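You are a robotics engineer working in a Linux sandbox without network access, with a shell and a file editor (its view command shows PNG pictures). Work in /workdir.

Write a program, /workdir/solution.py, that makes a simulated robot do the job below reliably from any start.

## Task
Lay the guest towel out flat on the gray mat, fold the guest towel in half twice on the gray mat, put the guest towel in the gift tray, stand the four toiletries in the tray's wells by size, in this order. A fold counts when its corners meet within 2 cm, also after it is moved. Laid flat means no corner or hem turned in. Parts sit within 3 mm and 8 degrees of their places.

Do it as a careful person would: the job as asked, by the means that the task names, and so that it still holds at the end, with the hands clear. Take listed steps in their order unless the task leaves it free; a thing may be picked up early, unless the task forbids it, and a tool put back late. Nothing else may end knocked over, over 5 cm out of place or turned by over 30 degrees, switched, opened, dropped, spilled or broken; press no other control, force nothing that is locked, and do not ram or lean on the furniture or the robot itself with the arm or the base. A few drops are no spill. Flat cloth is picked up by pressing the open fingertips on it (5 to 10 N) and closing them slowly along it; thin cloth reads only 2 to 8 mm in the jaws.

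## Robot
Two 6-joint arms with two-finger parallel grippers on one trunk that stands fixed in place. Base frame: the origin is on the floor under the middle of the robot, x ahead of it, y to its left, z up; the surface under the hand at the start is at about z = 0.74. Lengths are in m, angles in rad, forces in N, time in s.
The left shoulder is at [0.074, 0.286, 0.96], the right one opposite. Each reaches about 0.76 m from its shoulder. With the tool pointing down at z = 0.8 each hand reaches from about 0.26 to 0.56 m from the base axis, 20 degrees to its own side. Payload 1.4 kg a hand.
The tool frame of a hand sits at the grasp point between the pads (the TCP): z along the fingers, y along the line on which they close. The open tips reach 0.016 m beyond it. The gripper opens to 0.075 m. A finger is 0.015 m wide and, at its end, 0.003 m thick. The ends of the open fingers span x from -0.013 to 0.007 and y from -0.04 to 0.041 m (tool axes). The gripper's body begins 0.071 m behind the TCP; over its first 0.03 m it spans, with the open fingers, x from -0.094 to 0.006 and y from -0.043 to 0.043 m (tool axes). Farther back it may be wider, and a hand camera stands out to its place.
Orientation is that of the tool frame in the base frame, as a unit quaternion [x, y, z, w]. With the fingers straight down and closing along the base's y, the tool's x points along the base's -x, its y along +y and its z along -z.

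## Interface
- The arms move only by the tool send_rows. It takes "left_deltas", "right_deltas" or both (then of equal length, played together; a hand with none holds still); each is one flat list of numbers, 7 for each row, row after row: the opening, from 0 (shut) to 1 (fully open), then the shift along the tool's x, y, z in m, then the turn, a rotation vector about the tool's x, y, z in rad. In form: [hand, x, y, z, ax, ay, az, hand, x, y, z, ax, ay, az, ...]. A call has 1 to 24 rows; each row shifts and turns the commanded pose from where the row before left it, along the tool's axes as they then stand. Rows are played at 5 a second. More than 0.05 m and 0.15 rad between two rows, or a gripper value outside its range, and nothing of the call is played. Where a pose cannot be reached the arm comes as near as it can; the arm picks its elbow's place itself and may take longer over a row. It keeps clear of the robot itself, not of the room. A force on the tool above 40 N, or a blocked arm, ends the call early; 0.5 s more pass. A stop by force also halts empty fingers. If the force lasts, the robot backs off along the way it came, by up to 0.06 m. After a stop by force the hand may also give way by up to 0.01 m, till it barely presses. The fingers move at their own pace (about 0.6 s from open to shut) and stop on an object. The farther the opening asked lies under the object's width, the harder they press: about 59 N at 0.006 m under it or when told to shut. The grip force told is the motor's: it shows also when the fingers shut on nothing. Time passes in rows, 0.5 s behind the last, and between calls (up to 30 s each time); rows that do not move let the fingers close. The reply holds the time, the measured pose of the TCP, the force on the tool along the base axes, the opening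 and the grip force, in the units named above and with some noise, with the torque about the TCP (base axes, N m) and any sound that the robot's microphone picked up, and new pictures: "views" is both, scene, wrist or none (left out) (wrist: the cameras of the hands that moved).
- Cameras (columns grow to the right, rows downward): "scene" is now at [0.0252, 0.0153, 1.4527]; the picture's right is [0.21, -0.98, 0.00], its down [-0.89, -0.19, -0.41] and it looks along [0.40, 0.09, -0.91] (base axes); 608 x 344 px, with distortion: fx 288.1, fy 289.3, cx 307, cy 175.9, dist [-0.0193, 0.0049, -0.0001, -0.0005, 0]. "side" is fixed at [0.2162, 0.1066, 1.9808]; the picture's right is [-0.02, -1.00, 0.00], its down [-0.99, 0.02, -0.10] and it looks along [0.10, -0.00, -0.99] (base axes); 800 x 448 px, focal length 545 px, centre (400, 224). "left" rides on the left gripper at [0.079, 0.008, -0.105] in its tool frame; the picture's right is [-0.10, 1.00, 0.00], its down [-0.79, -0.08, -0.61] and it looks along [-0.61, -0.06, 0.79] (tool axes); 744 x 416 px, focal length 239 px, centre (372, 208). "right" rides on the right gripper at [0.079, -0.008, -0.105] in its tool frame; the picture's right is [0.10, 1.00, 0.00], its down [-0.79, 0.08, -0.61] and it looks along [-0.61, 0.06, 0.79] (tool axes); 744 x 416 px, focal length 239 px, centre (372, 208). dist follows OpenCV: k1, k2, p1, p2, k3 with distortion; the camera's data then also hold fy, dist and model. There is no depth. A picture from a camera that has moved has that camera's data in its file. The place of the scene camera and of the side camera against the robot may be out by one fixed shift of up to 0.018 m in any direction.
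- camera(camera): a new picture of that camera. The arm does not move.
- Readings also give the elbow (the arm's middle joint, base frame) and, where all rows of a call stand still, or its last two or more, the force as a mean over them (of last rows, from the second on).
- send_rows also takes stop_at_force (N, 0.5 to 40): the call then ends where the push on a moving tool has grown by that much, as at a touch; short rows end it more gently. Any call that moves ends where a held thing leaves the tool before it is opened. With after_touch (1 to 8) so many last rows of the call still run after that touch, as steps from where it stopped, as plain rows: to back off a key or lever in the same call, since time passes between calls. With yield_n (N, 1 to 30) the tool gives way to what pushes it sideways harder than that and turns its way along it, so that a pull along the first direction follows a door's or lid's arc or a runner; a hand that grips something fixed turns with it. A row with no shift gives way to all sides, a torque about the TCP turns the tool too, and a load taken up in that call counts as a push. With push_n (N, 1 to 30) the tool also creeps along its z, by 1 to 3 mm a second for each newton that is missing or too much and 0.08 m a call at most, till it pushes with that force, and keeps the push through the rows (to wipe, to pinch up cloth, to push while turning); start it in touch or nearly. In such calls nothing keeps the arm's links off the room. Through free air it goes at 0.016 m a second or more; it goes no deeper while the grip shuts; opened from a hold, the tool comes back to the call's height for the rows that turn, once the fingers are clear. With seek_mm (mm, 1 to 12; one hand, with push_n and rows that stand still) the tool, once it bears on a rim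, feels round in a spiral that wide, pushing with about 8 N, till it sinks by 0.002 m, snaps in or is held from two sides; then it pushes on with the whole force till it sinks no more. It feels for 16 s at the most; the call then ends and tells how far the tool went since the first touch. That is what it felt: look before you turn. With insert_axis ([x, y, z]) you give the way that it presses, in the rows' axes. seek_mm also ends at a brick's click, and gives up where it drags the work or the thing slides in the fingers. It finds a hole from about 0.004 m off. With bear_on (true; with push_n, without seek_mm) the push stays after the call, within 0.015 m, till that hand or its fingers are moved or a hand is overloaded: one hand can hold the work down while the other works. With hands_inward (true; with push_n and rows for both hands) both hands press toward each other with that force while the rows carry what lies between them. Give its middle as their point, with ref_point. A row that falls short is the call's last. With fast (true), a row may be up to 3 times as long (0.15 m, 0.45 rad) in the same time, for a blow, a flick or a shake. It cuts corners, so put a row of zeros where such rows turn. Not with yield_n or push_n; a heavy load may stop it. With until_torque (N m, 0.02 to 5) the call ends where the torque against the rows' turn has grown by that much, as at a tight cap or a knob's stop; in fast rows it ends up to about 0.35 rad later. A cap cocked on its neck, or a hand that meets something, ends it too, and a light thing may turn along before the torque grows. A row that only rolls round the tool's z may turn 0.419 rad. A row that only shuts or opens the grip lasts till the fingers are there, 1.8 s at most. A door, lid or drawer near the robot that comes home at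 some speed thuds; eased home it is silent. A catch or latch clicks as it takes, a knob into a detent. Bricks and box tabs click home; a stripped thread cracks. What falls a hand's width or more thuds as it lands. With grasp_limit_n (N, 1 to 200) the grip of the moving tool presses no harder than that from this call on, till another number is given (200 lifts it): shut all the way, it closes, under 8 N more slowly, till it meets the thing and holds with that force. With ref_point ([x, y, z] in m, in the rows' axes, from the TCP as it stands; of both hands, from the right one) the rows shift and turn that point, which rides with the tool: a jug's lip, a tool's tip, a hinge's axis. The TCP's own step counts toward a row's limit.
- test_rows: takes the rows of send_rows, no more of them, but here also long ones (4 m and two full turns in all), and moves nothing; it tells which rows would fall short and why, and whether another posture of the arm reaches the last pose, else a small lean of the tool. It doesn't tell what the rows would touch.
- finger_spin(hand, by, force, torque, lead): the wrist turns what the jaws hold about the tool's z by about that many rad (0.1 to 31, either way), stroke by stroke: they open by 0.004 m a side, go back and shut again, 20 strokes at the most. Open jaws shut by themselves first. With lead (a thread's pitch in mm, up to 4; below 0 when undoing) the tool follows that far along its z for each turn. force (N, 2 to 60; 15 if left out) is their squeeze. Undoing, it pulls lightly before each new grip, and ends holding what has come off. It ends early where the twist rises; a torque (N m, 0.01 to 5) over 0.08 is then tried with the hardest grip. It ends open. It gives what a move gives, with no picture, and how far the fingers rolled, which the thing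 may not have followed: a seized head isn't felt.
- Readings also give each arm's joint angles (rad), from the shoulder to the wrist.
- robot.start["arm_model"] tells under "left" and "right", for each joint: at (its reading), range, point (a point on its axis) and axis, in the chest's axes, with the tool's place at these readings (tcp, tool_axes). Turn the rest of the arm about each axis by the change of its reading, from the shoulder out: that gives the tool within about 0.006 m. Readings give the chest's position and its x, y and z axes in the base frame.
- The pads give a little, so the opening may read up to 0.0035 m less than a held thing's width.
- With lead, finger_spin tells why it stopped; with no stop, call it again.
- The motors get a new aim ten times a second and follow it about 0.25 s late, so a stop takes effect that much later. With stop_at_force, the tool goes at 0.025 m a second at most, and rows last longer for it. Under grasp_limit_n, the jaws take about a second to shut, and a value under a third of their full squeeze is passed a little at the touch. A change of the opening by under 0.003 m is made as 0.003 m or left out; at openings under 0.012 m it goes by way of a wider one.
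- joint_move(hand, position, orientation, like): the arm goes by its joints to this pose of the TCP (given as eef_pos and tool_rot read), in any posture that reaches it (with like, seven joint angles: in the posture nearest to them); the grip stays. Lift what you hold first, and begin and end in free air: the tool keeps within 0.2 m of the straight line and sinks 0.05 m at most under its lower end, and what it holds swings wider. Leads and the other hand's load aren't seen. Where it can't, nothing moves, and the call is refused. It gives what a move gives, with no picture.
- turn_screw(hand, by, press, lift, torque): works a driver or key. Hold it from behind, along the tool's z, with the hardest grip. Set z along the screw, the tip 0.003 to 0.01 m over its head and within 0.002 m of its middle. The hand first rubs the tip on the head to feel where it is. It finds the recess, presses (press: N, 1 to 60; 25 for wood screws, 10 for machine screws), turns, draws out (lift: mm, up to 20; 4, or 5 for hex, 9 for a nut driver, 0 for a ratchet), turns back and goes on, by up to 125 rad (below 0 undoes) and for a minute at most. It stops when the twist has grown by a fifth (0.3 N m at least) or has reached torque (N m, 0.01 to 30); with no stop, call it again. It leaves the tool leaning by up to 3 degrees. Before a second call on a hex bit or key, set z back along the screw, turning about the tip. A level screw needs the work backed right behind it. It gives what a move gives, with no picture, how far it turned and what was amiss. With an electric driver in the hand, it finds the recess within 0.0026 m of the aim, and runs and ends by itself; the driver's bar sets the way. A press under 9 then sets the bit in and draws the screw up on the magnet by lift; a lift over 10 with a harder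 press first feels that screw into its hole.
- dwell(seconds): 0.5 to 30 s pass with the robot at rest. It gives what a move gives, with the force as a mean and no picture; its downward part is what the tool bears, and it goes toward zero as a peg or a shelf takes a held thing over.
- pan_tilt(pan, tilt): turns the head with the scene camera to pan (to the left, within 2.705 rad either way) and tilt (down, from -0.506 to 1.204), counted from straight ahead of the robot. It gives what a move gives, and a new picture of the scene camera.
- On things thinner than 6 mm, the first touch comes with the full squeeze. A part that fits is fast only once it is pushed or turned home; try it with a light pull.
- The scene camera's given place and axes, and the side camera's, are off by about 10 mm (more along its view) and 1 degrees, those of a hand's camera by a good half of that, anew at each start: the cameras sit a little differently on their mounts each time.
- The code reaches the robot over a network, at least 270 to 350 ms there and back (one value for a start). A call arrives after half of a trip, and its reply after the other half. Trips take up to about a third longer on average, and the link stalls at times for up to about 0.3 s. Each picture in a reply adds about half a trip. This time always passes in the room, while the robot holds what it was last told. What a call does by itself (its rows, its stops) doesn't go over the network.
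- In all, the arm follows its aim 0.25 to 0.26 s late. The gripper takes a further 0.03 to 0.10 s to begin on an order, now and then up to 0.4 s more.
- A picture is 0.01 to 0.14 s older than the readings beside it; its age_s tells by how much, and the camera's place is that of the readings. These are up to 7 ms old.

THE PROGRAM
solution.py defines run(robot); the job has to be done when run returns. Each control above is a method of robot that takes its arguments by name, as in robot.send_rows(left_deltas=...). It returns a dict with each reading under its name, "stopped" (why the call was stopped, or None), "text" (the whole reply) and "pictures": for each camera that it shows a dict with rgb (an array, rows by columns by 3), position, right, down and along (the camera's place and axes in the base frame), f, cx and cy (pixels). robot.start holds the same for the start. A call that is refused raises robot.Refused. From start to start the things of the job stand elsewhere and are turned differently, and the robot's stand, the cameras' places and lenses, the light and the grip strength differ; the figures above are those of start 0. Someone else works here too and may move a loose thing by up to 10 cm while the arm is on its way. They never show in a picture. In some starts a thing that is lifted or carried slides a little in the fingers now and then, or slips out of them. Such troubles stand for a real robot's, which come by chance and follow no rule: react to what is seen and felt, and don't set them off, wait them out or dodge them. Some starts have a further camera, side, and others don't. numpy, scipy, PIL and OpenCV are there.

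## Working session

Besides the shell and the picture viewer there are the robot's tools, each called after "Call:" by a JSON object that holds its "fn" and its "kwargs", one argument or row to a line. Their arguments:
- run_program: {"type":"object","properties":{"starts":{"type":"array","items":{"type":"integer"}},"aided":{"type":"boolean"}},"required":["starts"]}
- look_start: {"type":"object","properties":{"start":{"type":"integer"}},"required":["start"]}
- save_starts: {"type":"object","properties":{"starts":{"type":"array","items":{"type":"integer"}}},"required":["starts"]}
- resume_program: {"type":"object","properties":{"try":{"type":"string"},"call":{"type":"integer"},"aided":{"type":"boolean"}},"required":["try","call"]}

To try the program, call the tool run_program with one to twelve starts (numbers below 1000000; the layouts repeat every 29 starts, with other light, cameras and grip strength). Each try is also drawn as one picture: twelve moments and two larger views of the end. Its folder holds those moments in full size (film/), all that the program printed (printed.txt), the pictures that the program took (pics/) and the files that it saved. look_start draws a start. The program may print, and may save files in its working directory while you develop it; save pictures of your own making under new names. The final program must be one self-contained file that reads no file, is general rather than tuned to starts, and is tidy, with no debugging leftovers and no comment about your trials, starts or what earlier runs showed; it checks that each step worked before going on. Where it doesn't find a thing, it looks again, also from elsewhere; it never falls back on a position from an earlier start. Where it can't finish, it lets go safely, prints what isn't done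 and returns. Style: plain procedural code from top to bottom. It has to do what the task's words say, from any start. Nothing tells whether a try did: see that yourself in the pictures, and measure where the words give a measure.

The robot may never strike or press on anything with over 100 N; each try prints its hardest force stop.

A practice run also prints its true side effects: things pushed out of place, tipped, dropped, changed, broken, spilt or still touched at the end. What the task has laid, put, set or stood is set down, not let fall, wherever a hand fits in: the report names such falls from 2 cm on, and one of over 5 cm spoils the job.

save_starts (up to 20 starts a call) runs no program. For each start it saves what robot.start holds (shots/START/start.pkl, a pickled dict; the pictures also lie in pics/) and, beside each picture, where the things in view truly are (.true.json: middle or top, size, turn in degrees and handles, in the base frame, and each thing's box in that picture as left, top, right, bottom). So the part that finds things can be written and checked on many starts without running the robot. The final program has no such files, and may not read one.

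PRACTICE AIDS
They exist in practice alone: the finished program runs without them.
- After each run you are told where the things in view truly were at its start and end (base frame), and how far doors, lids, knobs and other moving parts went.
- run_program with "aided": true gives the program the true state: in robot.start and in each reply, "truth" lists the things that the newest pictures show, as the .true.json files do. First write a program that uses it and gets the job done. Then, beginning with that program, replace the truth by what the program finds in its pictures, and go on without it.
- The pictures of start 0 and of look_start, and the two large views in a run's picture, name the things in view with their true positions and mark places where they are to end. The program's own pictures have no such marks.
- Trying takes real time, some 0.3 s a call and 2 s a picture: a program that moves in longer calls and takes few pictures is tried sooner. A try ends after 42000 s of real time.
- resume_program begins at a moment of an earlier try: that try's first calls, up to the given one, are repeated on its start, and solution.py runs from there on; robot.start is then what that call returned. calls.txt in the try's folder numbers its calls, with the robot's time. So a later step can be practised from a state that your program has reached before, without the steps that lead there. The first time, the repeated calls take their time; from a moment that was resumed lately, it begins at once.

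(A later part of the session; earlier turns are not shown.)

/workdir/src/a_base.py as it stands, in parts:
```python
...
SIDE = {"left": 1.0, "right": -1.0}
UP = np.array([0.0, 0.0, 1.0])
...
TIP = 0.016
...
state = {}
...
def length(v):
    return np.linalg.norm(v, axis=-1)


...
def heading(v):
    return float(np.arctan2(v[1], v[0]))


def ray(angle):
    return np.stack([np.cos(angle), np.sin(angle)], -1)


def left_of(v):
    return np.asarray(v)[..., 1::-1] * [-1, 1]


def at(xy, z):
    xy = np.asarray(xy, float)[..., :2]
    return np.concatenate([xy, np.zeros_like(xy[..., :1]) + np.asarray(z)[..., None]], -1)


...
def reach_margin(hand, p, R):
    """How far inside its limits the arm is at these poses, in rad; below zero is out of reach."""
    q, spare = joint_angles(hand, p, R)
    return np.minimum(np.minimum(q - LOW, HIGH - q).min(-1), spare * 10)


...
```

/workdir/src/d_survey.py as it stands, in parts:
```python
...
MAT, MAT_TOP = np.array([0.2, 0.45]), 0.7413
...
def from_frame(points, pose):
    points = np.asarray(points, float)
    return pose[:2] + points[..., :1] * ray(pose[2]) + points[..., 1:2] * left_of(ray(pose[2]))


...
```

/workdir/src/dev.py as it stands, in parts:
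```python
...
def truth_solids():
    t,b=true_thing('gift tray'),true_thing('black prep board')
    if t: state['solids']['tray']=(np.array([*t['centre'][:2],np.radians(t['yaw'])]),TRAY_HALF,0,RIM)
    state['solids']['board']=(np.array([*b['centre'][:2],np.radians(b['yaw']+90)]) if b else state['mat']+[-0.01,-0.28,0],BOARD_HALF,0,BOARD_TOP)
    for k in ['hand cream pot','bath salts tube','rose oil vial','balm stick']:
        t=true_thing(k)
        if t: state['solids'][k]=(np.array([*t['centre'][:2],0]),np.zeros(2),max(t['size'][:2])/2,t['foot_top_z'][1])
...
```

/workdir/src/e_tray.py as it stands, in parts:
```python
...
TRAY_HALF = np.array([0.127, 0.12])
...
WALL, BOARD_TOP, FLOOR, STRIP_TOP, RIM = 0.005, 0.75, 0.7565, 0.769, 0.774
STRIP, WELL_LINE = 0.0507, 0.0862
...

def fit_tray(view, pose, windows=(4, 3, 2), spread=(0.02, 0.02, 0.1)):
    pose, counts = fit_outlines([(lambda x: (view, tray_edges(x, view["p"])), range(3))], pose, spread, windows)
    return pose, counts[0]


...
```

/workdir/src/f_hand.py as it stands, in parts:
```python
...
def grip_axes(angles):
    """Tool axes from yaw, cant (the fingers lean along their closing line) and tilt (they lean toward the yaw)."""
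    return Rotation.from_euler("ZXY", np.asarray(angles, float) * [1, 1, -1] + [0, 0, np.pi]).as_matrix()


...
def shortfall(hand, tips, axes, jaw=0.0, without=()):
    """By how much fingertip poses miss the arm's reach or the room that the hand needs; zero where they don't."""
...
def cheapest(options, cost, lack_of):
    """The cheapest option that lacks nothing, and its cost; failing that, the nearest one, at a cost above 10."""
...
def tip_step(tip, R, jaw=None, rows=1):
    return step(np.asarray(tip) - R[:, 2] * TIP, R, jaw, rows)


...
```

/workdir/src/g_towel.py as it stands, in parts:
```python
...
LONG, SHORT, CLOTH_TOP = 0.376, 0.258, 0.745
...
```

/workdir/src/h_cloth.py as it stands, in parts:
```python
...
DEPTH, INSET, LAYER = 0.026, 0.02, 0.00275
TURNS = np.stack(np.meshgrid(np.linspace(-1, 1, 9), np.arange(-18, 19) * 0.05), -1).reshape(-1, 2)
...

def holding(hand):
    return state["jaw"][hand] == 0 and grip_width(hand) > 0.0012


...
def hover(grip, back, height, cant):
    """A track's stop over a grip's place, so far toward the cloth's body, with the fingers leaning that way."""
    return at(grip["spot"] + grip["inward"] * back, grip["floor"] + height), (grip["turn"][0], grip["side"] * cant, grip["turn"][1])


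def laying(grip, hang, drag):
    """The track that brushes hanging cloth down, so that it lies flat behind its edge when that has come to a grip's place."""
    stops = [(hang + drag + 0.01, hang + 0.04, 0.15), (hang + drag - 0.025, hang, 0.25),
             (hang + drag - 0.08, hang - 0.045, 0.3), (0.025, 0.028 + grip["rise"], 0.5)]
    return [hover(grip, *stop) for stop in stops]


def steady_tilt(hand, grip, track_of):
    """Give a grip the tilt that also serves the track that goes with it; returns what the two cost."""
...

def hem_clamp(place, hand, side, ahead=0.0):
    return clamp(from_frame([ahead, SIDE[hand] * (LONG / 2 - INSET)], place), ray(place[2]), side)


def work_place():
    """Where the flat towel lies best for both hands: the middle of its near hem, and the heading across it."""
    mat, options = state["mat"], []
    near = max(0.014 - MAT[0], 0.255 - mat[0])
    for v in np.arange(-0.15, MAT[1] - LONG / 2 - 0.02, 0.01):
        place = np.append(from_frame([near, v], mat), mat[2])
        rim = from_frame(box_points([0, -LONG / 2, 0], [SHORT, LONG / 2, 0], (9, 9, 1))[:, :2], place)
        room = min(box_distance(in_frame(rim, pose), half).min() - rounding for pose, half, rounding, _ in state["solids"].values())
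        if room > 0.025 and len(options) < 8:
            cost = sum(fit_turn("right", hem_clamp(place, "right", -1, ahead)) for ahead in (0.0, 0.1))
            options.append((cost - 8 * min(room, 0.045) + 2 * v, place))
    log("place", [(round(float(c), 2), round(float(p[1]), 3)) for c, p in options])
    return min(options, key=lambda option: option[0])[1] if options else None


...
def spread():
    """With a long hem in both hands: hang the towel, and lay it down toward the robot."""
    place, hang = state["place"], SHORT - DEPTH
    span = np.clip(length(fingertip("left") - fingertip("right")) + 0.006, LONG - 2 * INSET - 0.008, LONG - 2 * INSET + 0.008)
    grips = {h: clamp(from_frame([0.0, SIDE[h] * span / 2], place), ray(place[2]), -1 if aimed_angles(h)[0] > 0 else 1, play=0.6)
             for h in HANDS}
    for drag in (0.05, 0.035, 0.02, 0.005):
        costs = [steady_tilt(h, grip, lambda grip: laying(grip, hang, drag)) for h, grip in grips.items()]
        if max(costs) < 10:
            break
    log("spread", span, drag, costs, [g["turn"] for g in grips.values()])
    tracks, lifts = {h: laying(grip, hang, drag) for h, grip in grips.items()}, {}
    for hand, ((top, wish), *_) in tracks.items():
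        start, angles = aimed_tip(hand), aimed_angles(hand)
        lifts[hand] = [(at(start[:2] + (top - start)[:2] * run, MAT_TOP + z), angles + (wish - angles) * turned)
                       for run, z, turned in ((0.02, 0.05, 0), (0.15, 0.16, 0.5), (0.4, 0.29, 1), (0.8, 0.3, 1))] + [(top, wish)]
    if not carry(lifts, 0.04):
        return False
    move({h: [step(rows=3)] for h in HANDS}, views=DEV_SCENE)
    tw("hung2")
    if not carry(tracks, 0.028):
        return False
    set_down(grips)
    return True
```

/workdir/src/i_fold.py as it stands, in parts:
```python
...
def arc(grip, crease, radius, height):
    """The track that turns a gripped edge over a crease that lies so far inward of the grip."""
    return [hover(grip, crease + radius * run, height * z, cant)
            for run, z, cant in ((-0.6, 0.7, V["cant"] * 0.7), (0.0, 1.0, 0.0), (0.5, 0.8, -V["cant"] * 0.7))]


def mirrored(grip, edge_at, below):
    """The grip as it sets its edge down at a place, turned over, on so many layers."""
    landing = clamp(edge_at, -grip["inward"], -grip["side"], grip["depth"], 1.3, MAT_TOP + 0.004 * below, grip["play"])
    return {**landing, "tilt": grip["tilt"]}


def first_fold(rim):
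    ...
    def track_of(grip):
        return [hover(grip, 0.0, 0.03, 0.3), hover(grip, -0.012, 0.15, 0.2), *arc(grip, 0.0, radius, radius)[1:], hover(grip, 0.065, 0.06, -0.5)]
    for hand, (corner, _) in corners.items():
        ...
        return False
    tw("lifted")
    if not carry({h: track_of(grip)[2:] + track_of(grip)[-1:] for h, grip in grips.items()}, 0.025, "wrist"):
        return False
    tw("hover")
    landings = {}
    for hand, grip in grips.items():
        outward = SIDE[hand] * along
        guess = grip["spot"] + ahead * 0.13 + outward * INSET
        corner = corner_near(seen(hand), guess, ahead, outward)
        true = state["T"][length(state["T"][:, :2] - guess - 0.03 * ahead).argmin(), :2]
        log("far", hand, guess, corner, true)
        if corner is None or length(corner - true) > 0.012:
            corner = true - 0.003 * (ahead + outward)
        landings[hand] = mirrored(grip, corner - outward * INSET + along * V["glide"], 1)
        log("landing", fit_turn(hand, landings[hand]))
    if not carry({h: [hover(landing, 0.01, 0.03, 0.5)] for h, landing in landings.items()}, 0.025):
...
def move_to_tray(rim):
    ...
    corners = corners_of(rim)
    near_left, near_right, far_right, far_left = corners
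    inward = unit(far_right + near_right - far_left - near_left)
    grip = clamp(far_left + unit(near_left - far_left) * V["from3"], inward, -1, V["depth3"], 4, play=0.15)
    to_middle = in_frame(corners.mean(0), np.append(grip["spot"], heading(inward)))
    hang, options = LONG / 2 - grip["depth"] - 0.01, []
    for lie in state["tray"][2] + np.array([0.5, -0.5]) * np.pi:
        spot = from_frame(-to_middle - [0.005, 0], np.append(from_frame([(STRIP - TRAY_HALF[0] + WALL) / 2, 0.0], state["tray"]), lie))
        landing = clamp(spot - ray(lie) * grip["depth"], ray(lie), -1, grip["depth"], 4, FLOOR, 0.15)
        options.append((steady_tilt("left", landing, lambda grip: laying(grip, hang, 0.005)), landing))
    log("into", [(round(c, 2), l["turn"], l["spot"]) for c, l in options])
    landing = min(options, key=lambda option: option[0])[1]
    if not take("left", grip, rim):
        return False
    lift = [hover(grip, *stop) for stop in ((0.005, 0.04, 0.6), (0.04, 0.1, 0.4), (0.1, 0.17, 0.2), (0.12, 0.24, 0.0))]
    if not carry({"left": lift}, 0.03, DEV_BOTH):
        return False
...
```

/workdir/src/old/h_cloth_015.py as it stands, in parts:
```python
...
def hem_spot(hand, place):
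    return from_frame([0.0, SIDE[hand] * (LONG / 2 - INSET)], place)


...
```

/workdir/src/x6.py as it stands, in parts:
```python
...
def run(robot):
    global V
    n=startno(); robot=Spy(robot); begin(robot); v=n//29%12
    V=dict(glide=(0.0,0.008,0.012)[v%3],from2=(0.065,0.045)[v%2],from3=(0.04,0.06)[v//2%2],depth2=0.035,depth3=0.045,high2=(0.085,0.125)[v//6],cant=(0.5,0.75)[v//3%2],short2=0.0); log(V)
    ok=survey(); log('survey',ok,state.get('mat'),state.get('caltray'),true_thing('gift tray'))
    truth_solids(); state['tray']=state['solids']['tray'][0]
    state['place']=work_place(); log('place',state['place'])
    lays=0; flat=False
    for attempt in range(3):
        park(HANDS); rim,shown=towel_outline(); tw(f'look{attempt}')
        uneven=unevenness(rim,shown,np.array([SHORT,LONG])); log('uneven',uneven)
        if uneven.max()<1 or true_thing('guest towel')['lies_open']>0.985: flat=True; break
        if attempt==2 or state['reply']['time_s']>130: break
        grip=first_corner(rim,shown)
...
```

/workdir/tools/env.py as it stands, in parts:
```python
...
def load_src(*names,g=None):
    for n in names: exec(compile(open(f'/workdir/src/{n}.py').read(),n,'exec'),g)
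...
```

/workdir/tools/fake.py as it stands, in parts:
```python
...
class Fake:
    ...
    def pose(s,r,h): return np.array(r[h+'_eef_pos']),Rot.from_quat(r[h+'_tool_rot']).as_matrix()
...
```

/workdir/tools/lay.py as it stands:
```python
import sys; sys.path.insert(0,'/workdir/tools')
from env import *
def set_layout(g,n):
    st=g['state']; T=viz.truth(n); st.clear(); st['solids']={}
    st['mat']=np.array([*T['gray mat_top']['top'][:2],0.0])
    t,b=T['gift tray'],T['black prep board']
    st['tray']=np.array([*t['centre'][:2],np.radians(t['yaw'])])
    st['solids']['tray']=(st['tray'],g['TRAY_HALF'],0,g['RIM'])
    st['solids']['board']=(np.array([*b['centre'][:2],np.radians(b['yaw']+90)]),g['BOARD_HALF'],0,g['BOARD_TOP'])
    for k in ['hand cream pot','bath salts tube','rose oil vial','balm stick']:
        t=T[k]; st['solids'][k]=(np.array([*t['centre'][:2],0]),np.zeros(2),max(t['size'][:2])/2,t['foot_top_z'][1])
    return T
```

```bash
cd /workdir && python3 - <<'E'
s=open('src/h_cloth.py').read()
a=s.index('TURNS = '); b=s.index('def holding')
s=s[:a]+'''TURNS = np.stack(np.meshgrid(np.linspace(-1, 1, 9), np.arange(-18, 19) * 0.05, [0, 0.2, 0.4, 0.6, 0.8, 1.0]), -1).reshape(-1, 3)


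def clamp(edge_at, inward, side, depth=DEPTH, layers=1, floor=MAT_TOP, play=0.3, give=0.0):
    """A grip on an edge: one fingertip pins the cloth, on this side of the yaw, and the other scoops the edge up."""
    rise = LAYER * layers
    return dict(spot=edge_at + inward * depth, inward=inward, side=side, depth=depth, layers=layers, rise=rise, floor=floor,
                yaw=heading(inward) - side * np.pi / 2, tilt=0.0, play=play, give=give, jaw=depth + 0.01 + 0.8 * rise)


def clamp_pose(grip, jaw, yaw, tilt, lean):
    """The fingertips' middle and the hand's angles when a grip has closed to this opening."""
    cant = np.arcsin(grip["rise"] / max(jaw, 0.01 + 1.1 * grip["rise"]))
    cant = np.where(lean > 0, np.minimum(cant, 0.4 - lean), cant)
    place = grip["spot"] - grip["side"] * left_of(ray(yaw)) * jaw * np.cos(cant)[..., None] / 2
    height = grip["floor"] + grip["rise"] - jaw * np.sin(cant) / 2 + 0.007 * np.abs(np.sin(tilt))
    return at(place, height), np.stack([yaw, grip["side"] * cant, tilt], -1)


def clamp_step(grip, jaw, shift, rows=1):
    tip, angles = clamp_pose(grip, max(jaw, 0.004 + grip["rise"]), *grip["turn"])
    return tip_step(tip + shift, grip_axes(angles), jaw, rows)


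def fit_turn(hand, grip):
    """Choose the yaw, tilt and lean that reach and room allow for a grip; returns their cost."""
    def lack_of(turns):
        lack = 0.0
        for jaw in (grip["jaw"], 0.004 + grip["rise"]):
            tip, angles = clamp_pose(grip, jaw, *turns.T)
            axes = grip_axes(angles)
            pressed = tip - axes[..., 2] * TIP - UP * 0.006
            lack = lack + shortfall(hand, tip, axes, jaw) + np.maximum(0.5 - reach_margin(hand, pressed, axes) / 0.09, 0)
        return lack
    changes = TURNS[TURNS[:, 2] <= grip["give"]] * [grip["play"], 1, 1] - [0, grip["tilt"], 0]
    options = changes + [grip["yaw"], grip["tilt"], 0]
    grip["turn"], cost = cheapest(options, length(changes * [2, 1, 0.4]), lack_of)
    return cost


'''+s[b:]
s=s.replace('''    return at(grip["spot"] + grip["inward"] * back, grip["floor"] + height), (grip["turn"][0], grip["side"] * cant, grip["turn"][1])''',
'''    yaw, tilt, lean = grip["turn"]
    return at(grip["spot"] + grip["inward"] * back, grip["floor"] + height), (yaw, grip["side"] * (cant - lean), tilt)''')
s=s.replace("else 1, play=0.6)","else 1, play=0.6, give=0.6)")
s=s.replace('''            cost = sum(fit_turn("right", hem_clamp(place, "right", -1, ahead)) for ahead in (0.0, 0.1))
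''','''            far = mirrored(hem_clamp(place, "right", -1), from_frame([SHORT / 2 + 0.012, INSET + 0.01 - LONG / 2], place), 1)
            cost = fit_turn("right", hem_clamp(place, "right", -1)) + fit_turn("right", far)
            cost += fit_turn("left", clamp(from_frame([0.09, -LONG / 2], place), left_of(ray(mat[2])), 1, 0.035, 2, play=0.15))
''').replace("def hem_clamp(place, hand, side, ahead=0.0):","def hem_clamp(place, hand, side):").replace("from_frame([ahead, SIDE[hand] * (LONG","from_frame([0.0, SIDE[hand] * (LONG")
open('src/h_cloth.py','w').write(s)
s=open('src/i_fold.py').read()
s=s.replace('MAT_TOP + 0.004 * below, grip["play"])','MAT_TOP + 0.004 * below, 0.3, 1.0)').replace('4, FLOOR, 0.15)','4, FLOOR, 0.1, 1.0)')
s=s.replace("hover(grip, -0.012, 0.15, 0.2), *arc(grip, 0.0, radius, radius)[1:], hover(grip, 0.065, 0.06, -0.5)]","hover(grip, -0.02, 0.155, 0.2), hover(grip, -0.012, radius, 0.1), hover(grip, 0.05, 0.06, -0.2)]")
s=s.replace("ahead * 0.13 + outward","ahead * 0.115 + outward")
open('src/i_fold.py','w').write(s)
s=open('src/e_tray.py').read()
s=s.replace('''def fit_tray(''','''def tray_solids(pose):
    """The tray as boxes that the hands keep clear of."""
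    (u, v), wall = TRAY_HALF, WALL / 2
    boxes = [((0, 0), (u, v), FLOOR), (((u + STRIP) / 2, 0), ((u - STRIP) / 2, v), STRIP_TOP)]
    for sign in (1, -1):
        boxes += [((sign * (u - wall), 0), (wall, v), RIM), ((0, sign * (v - wall)), (u, wall), RIM)]
    return {f"tray {k}": (np.append(from_frame(middle, pose), pose[2]), np.array(half), 0.0, top)
            for k, (middle, half, top) in enumerate(boxes)}


def fit_tray(''')
open('src/e_tray.py','w').write(s)
s=open('src/dev.py').read()
s=s.replace("""    if t: state['solids']['tray']=(np.array([*t['centre'][:2],np.radians(t['yaw'])]),TRAY_HALF,0,RIM)""","""    if t: state['tray']=np.array([*t['centre'][:2],np.radians(t['yaw'])]); state['solids'].update(tray_solids(state['tray']))""")
open('src/dev.py','w').write(s)
s=open('src/x6.py').read()
s=s.replace("truth_solids(); state['tray']=state['solids']['tray'][0]","truth_solids()")
open('src/x6.py','w').write(s)
s=open('tools/lay.py').read()
s=s.replace("st['solids']['tray']=(st['tray'],g['TRAY_HALF'],0,g['RIM'])","st['solids'].update(g['tray_solids'](st['tray']))")
open('tools/lay.py','w').write(s)
E
cat > tmp/chain.py <<'E'
import sys; sys.path.insert(0,'/workdir/tools')
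from lay import *
load_src('a_base','b_move','c_see','d_survey','e_tray','f_hand','g_towel','h_cloth','i_fold',g=globals())
log=lambda *a:None
np.set_printoptions(precision=2)
for n in range(29):
    set_layout(globals(),n); p=state['place']=work_place(); out=[]
    g=hem_clamp(p,'right',-1); out+=['pickR',round(fit_turn('right',g),1),g['turn'][1].round(2)]
    g['tilt']=g['turn'][1]
    for x in (0.14,0.155):
        f=mirrored(g,from_frame([x,INSET+0.01-LONG/2],p),1); out+=['land',round(fit_turn('right',f),1),f['turn']-[f['yaw'],0,0]]
    g=clamp(from_frame([0.09,-LONG/2],p),np.array([0,1.]),1,0.035,2,play=0.15); out+=['pick2',round(fit_turn('left',g),1)]
    g=clamp(from_frame([0.03,0.05-LONG/2],p)+[0,INSET],np.array([1.,0]),-1); out+=['B',round(fit_turn('right',g),1)]
    o=[]
    for lie in state["tray"][2] + np.array([0.5, -0.5]) * np.pi:
        spot = from_frame([-0.05,0.02], np.append(from_frame([(STRIP - TRAY_HALF[0] + WALL) / 2, 0.0], state["tray"]), lie))
        l = clamp(spot - ray(lie) * .045, ray(lie), -1, .045, 4, FLOOR, 0.1,1.0)
        o.append((steady_tilt("left", l, lambda grip: laying(grip, 0.133, 0.005)), l))
    c,l=min(o,key=lambda a:a[0]); out+=['tray',round(c,1),l['turn']]
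    print(n,state['mat'][:2],p[:2],*out)
E
python3 tmp/chain.py
```

```text
0 [0.37 0.19] [0.26 0.26] pickR 0.0 0.0 land 0.2 [0.   0.15 0.4 ] land 0.2 [0.   0.05 0.6 ] pick2 0.0 B 0.0 tray 0.5 [-1.57  0.3   0.6 ]
1 [0.37 0.19] [0.26 0.37] pickR 0.2 0.25 land 0.3 [0.   0.45 0.6 ] land 0.3 [0.   0.35 0.8 ] pick2 0.0 B 0.4 tray 0.2 [-1.57  0.05  0.4 ]
2 [0.42 0.24] [0.26 0.34] pickR 0.1 0.1 land 0.3 [0.  0.2 0.8] land 0.3 [0.   0.35 0.6 ] pick2 0.0 B 0.4 tray 0.3 [4.66 0.   0.8 ]
3 [0.42 0.24] [0.26 0.31] pickR 0.0 0.0 land 0.3 [0.  0.2 0.6] land 0.3 [0.   0.25 0.6 ] pick2 0.0 B 0.2 tray 0.4 [-1.52  0.25  0.6 ]
4 [0.37 0.24] [0.26 0.34] pickR 0.1 0.1 land 0.3 [0.  0.2 0.8] land 0.3 [0.   0.35 0.6 ] pick2 0.0 B 0.4 tray 0.4 [ 3.28 -0.35  0.4 ]
5 [0.42 0.29] [0.26 0.35] pickR 0.2 0.15 land 0.3 [0.   0.35 0.6 ] land 0.3 [0.  0.4 0.6] pick2 0.0 B 0.5 tray 0.3 [-1.57  0.1   0.6 ]
6 [0.47 0.24] [0.28 0.3 ] pickR 0.0 0.0 land 0.3 [0.  0.1 0.8] land 0.4 [0.   0.15 0.8 ] pick2 0.0 B 0.2 tray 0.5 [-1.57  0.1   1.  ]
7 [0.37 0.19] [0.26 0.26] pickR 0.0 0.0 land 0.2 [0.   0.15 0.4 ] land 0.2 [0.   0.05 0.6 ] pick2 0.0 B 0.0 tray 0.5 [-1.57  0.3   0.6 ]
8 [0.37 0.29] [0.26 0.35] pickR 0.2 0.15 land 0.3 [0.   0.35 0.6 ] land 0.3 [0.  0.4 0.6] pick2 0.0 B 0.4 tray 0.2 [-1.57  0.15  0.4 ]
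9 [0.37 0.19] [0.26 0.26] pickR 0.0 0.0 land 0.2 [0.   0.15 0.4 ] land 0.2 [0.   0.05 0.6 ] pick2 0.0 B 0.0 tray 0.5 [-1.57  0.3   0.6 ]
10 [0.37 0.24] [0.26 0.42] pickR 0.4 0.4 land 0.3 [0.   0.65 0.6 ] land 0.4 [0.  0.6 0.8] pick2 0.0 B 0.6 tray 0.6 [-0.03  0.4   0.4 ]
11 [0.47 0.24] [0.28 0.33] pickR 0.1 0.1 land 0.3 [0.   0.35 0.6 ] land 0.4 [0.   0.25 0.8 ] pick2 0.0 B 0.4 tray 0.5 [-1.57  0.1   1.  ]
12 [0.32 0.19] [0.26 0.36] pickR 0.2 0.2 land 0.3 [0.  0.4 0.6] land 0.3 [0.   0.45 0.6 ] pick2 0.0 B 0.4 tray 0.2 [-1.45  0.05  0.4 ]
13 [0.37 0.24] [0.26 0.31] pickR 0.0 0.0 land 0.3 [0.  0.2 0.6] land 0.3 [0.   0.25 0.6 ] pick2 0.0 B 0.2 tray 0.3 [-1.57  0.1   0.6 ]
14 [0.42 0.29] [0.26 0.35] pickR 0.2 0.15 land 0.3 [0.   0.35 0.6 ] land 0.3 [0.  0.4 0.6] pick2 0.0 B 0.5 tray 0.3 [-1.57  0.15  0.6 ]
15 [0.47 0.34] [0.28 0.4 ] pickR 0.4 0.4 land 0.3 [0.   0.65 0.6 ] land 0.4 [0.   0.55 0.8 ] pick2 0.0 B 0.9 tray 0.3 [-1.57  0.    0.8 ]
16 [0.42 0.14] [0.26 0.26] pickR 0.0 0.0 land 0.2 [0.   0.15 0.4 ] land 0.2 [0.   0.05 0.6 ] pick2 0.0 B 0.0 tray 0.9 [0.03 0.75 0.4 ]
17 [0.47 0.24] [0.28 0.3 ] pickR 0.0 0.0 land 0.3 [0.  0.1 0.8] land 0.4 [0.   0.15 0.8 ] pick2 0.0 B 0.2 tray 0.5 [-1.57  0.25  0.8 ]
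18 [0.47 0.24] [0.28 0.39] pickR 0.4 0.35 land 0.3 [0.  0.6 0.6] land 0.4 [0.  0.5 0.8] pick2 0.0 B 0.6 tray 0.7 [0.12 0.5  0.4 ]
19 [0.47 0.24] [0.28 0.31] pickR 0.0 0.05 land 0.3 [0.   0.15 0.8 ] land 0.4 [0.  0.2 0.8] pick2 0.0 B 0.3 tray 0.4 [-1.55  0.2   0.8 ]
20 [0.47 0.24] [0.28 0.3 ] pickR 0.0 0.0 land 0.3 [0.  0.1 0.8] land 0.4 [0.   0.15 0.8 ] pick2 0.0 B 0.2 tray 0.5 [-1.57  0.1   1.  ]
21 [0.47 0.24] [0.28 0.4 ] pickR 0.4 0.4 land 0.3 [0.   0.65 0.6 ] land 0.4 [0.   0.55 0.8 ] pick2 0.0 B 0.6 tray 0.3 [4.49 0.   0.8 ]
22 [0.42 0.14] [0.26 0.28] pickR 0.0 0.0 land 0.3 [0.  0.1 0.6] land 0.3 [0.   0.15 0.6 ] pick2 0.0 B 0.1 tray 0.6 [-1.57  0.3   1.  ]
23 [0.37 0.24] [0.26 0.31] pickR 0.0 0.0 land 0.3 [0.  0.2 0.6] land 0.3 [0.   0.25 0.6 ] pick2 0.0 B 0.2 tray 0.3 [-1.57  0.1   0.6 ]
24 [0.42 0.34] [0.26 0.42] pickR 0.4 0.4 land 0.3 [0.   0.65 0.6 ] land 0.4 [0.  0.6 0.8] pick2 0.0 B 10.5 tray 0.2 [-1.57  0.    0.6 ]
25 [0.37 0.24] [0.26 0.42] pickR 0.4 0.4 land 0.3 [0.   0.65 0.6 ] land 0.4 [0.  0.6 0.8] pick2 0.0 B 0.6 tray 0.2 [ 3.58 -0.15  0.4 ]
26 [0.42 0.24] [0.26 0.31] pickR 0.0 0.0 land 0.3 [0.  0.2 0.6] land 0.3 [0.   0.25 0.6 ] pick2 0.0 B 0.2 tray 0.4 [-1.57  0.1   0.8 ]
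27 [0.42 0.29] [0.26 0.35] pickR 0.2 0.15 land 0.3 [0.   0.35 0.6 ] land 0.3 [0.  0.4 0.6] pick2 0.0 B 0.5 tray 0.3 [-1.57  0.15  0.6 ]
28 [0.37 0.24] [0.26 0.4 ] pickR 0.4 0.35 land 0.3 [0.   0.55 0.6 ] land 0.3 [0.  0.6 0.6] pick2 0.0 B 0.6 tray 0.6 [-0.21  0.4   0.4 ]
```

```bash
cd /workdir && ls && ls src src/old tools tmp | head -150 && wc -l src/*.py
```

```text
__pycache__
pics
runs
shots
solution.py
src
start0
tmp
tools
src:
a_base.py
b_move.py
c_see.py
d_survey.py
dev.py
e_tray.py
f_hand.py
g_towel.py
h_cloth.py
i_fold.py
old
x2.py
x3.py
x4.py
x5.py
x6.py
xp.py

src/old:
a0.py
a_base.py
b0.py
b_move.py
f_hand1.py
g_towel1.py
h_cloth1.py
h_cloth_015.py
i_fold_015.py
x1.py

tmp:
a.png
armfit.py
armfit2.py
b.png
caltest.py
cam.py
chain.py
col.py
f1.txt
f2.txt
fake_start0
fake_start1
fake_start10
fake_start100
fake_start11
fake_start117
fake_start12
fake_start13
fake_start14
fake_start15
fake_start151
fake_start16
fake_start160
fake_start17
fake_start18
fake_start189
fake_start19
fake_start2
fake_start20
fake_start21
fake_start219
fake_start22
fake_start23
fake_start235
fake_start24
fake_start25
fake_start257
fake_start26
fake_start269
fake_start27
fake_start28
fake_start29
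fake_start3
fake_start31
fake_start312
fake_start329
fake_start4
fake_start5
fake_start6
fake_start62
fake_start7
fake_start76
fake_start8
fake_start9
feas.py
geo.pkl
geo.py
geo2.pkl
intr.py
lay.py
m.png
m2.png
matsize.py
p.png
p2.png
plate.py
queue.bak
queue.json
res.py
rims.pkl
t1.py
t2.py
t3.py
t4.py
t5.py
tips.py
traytest.py
trk.py

tools:
build.sh
env.py
fake.py
fake_resume.py
kin.py
lay.py
lg.py
lib0.py
montage.py
pinches.py
plan.py
summ.py
viz.py
wr.py
  138 src/a_base.py
  111 src/b_move.py
  229 src/c_see.py
  148 src/d_survey.py
   64 src/dev.py
   88 src/e_tray.py
  124 src/f_hand.py
  120 src/g_towel.py
  242 src/h_cloth.py
  110 src/i_fold.py
  107 src/x2.py
   63 src/x3.py
   69 src/x4.py
   21 src/x5.py
   33 src/x6.py
   25 src/xp.py
 1692 total
```

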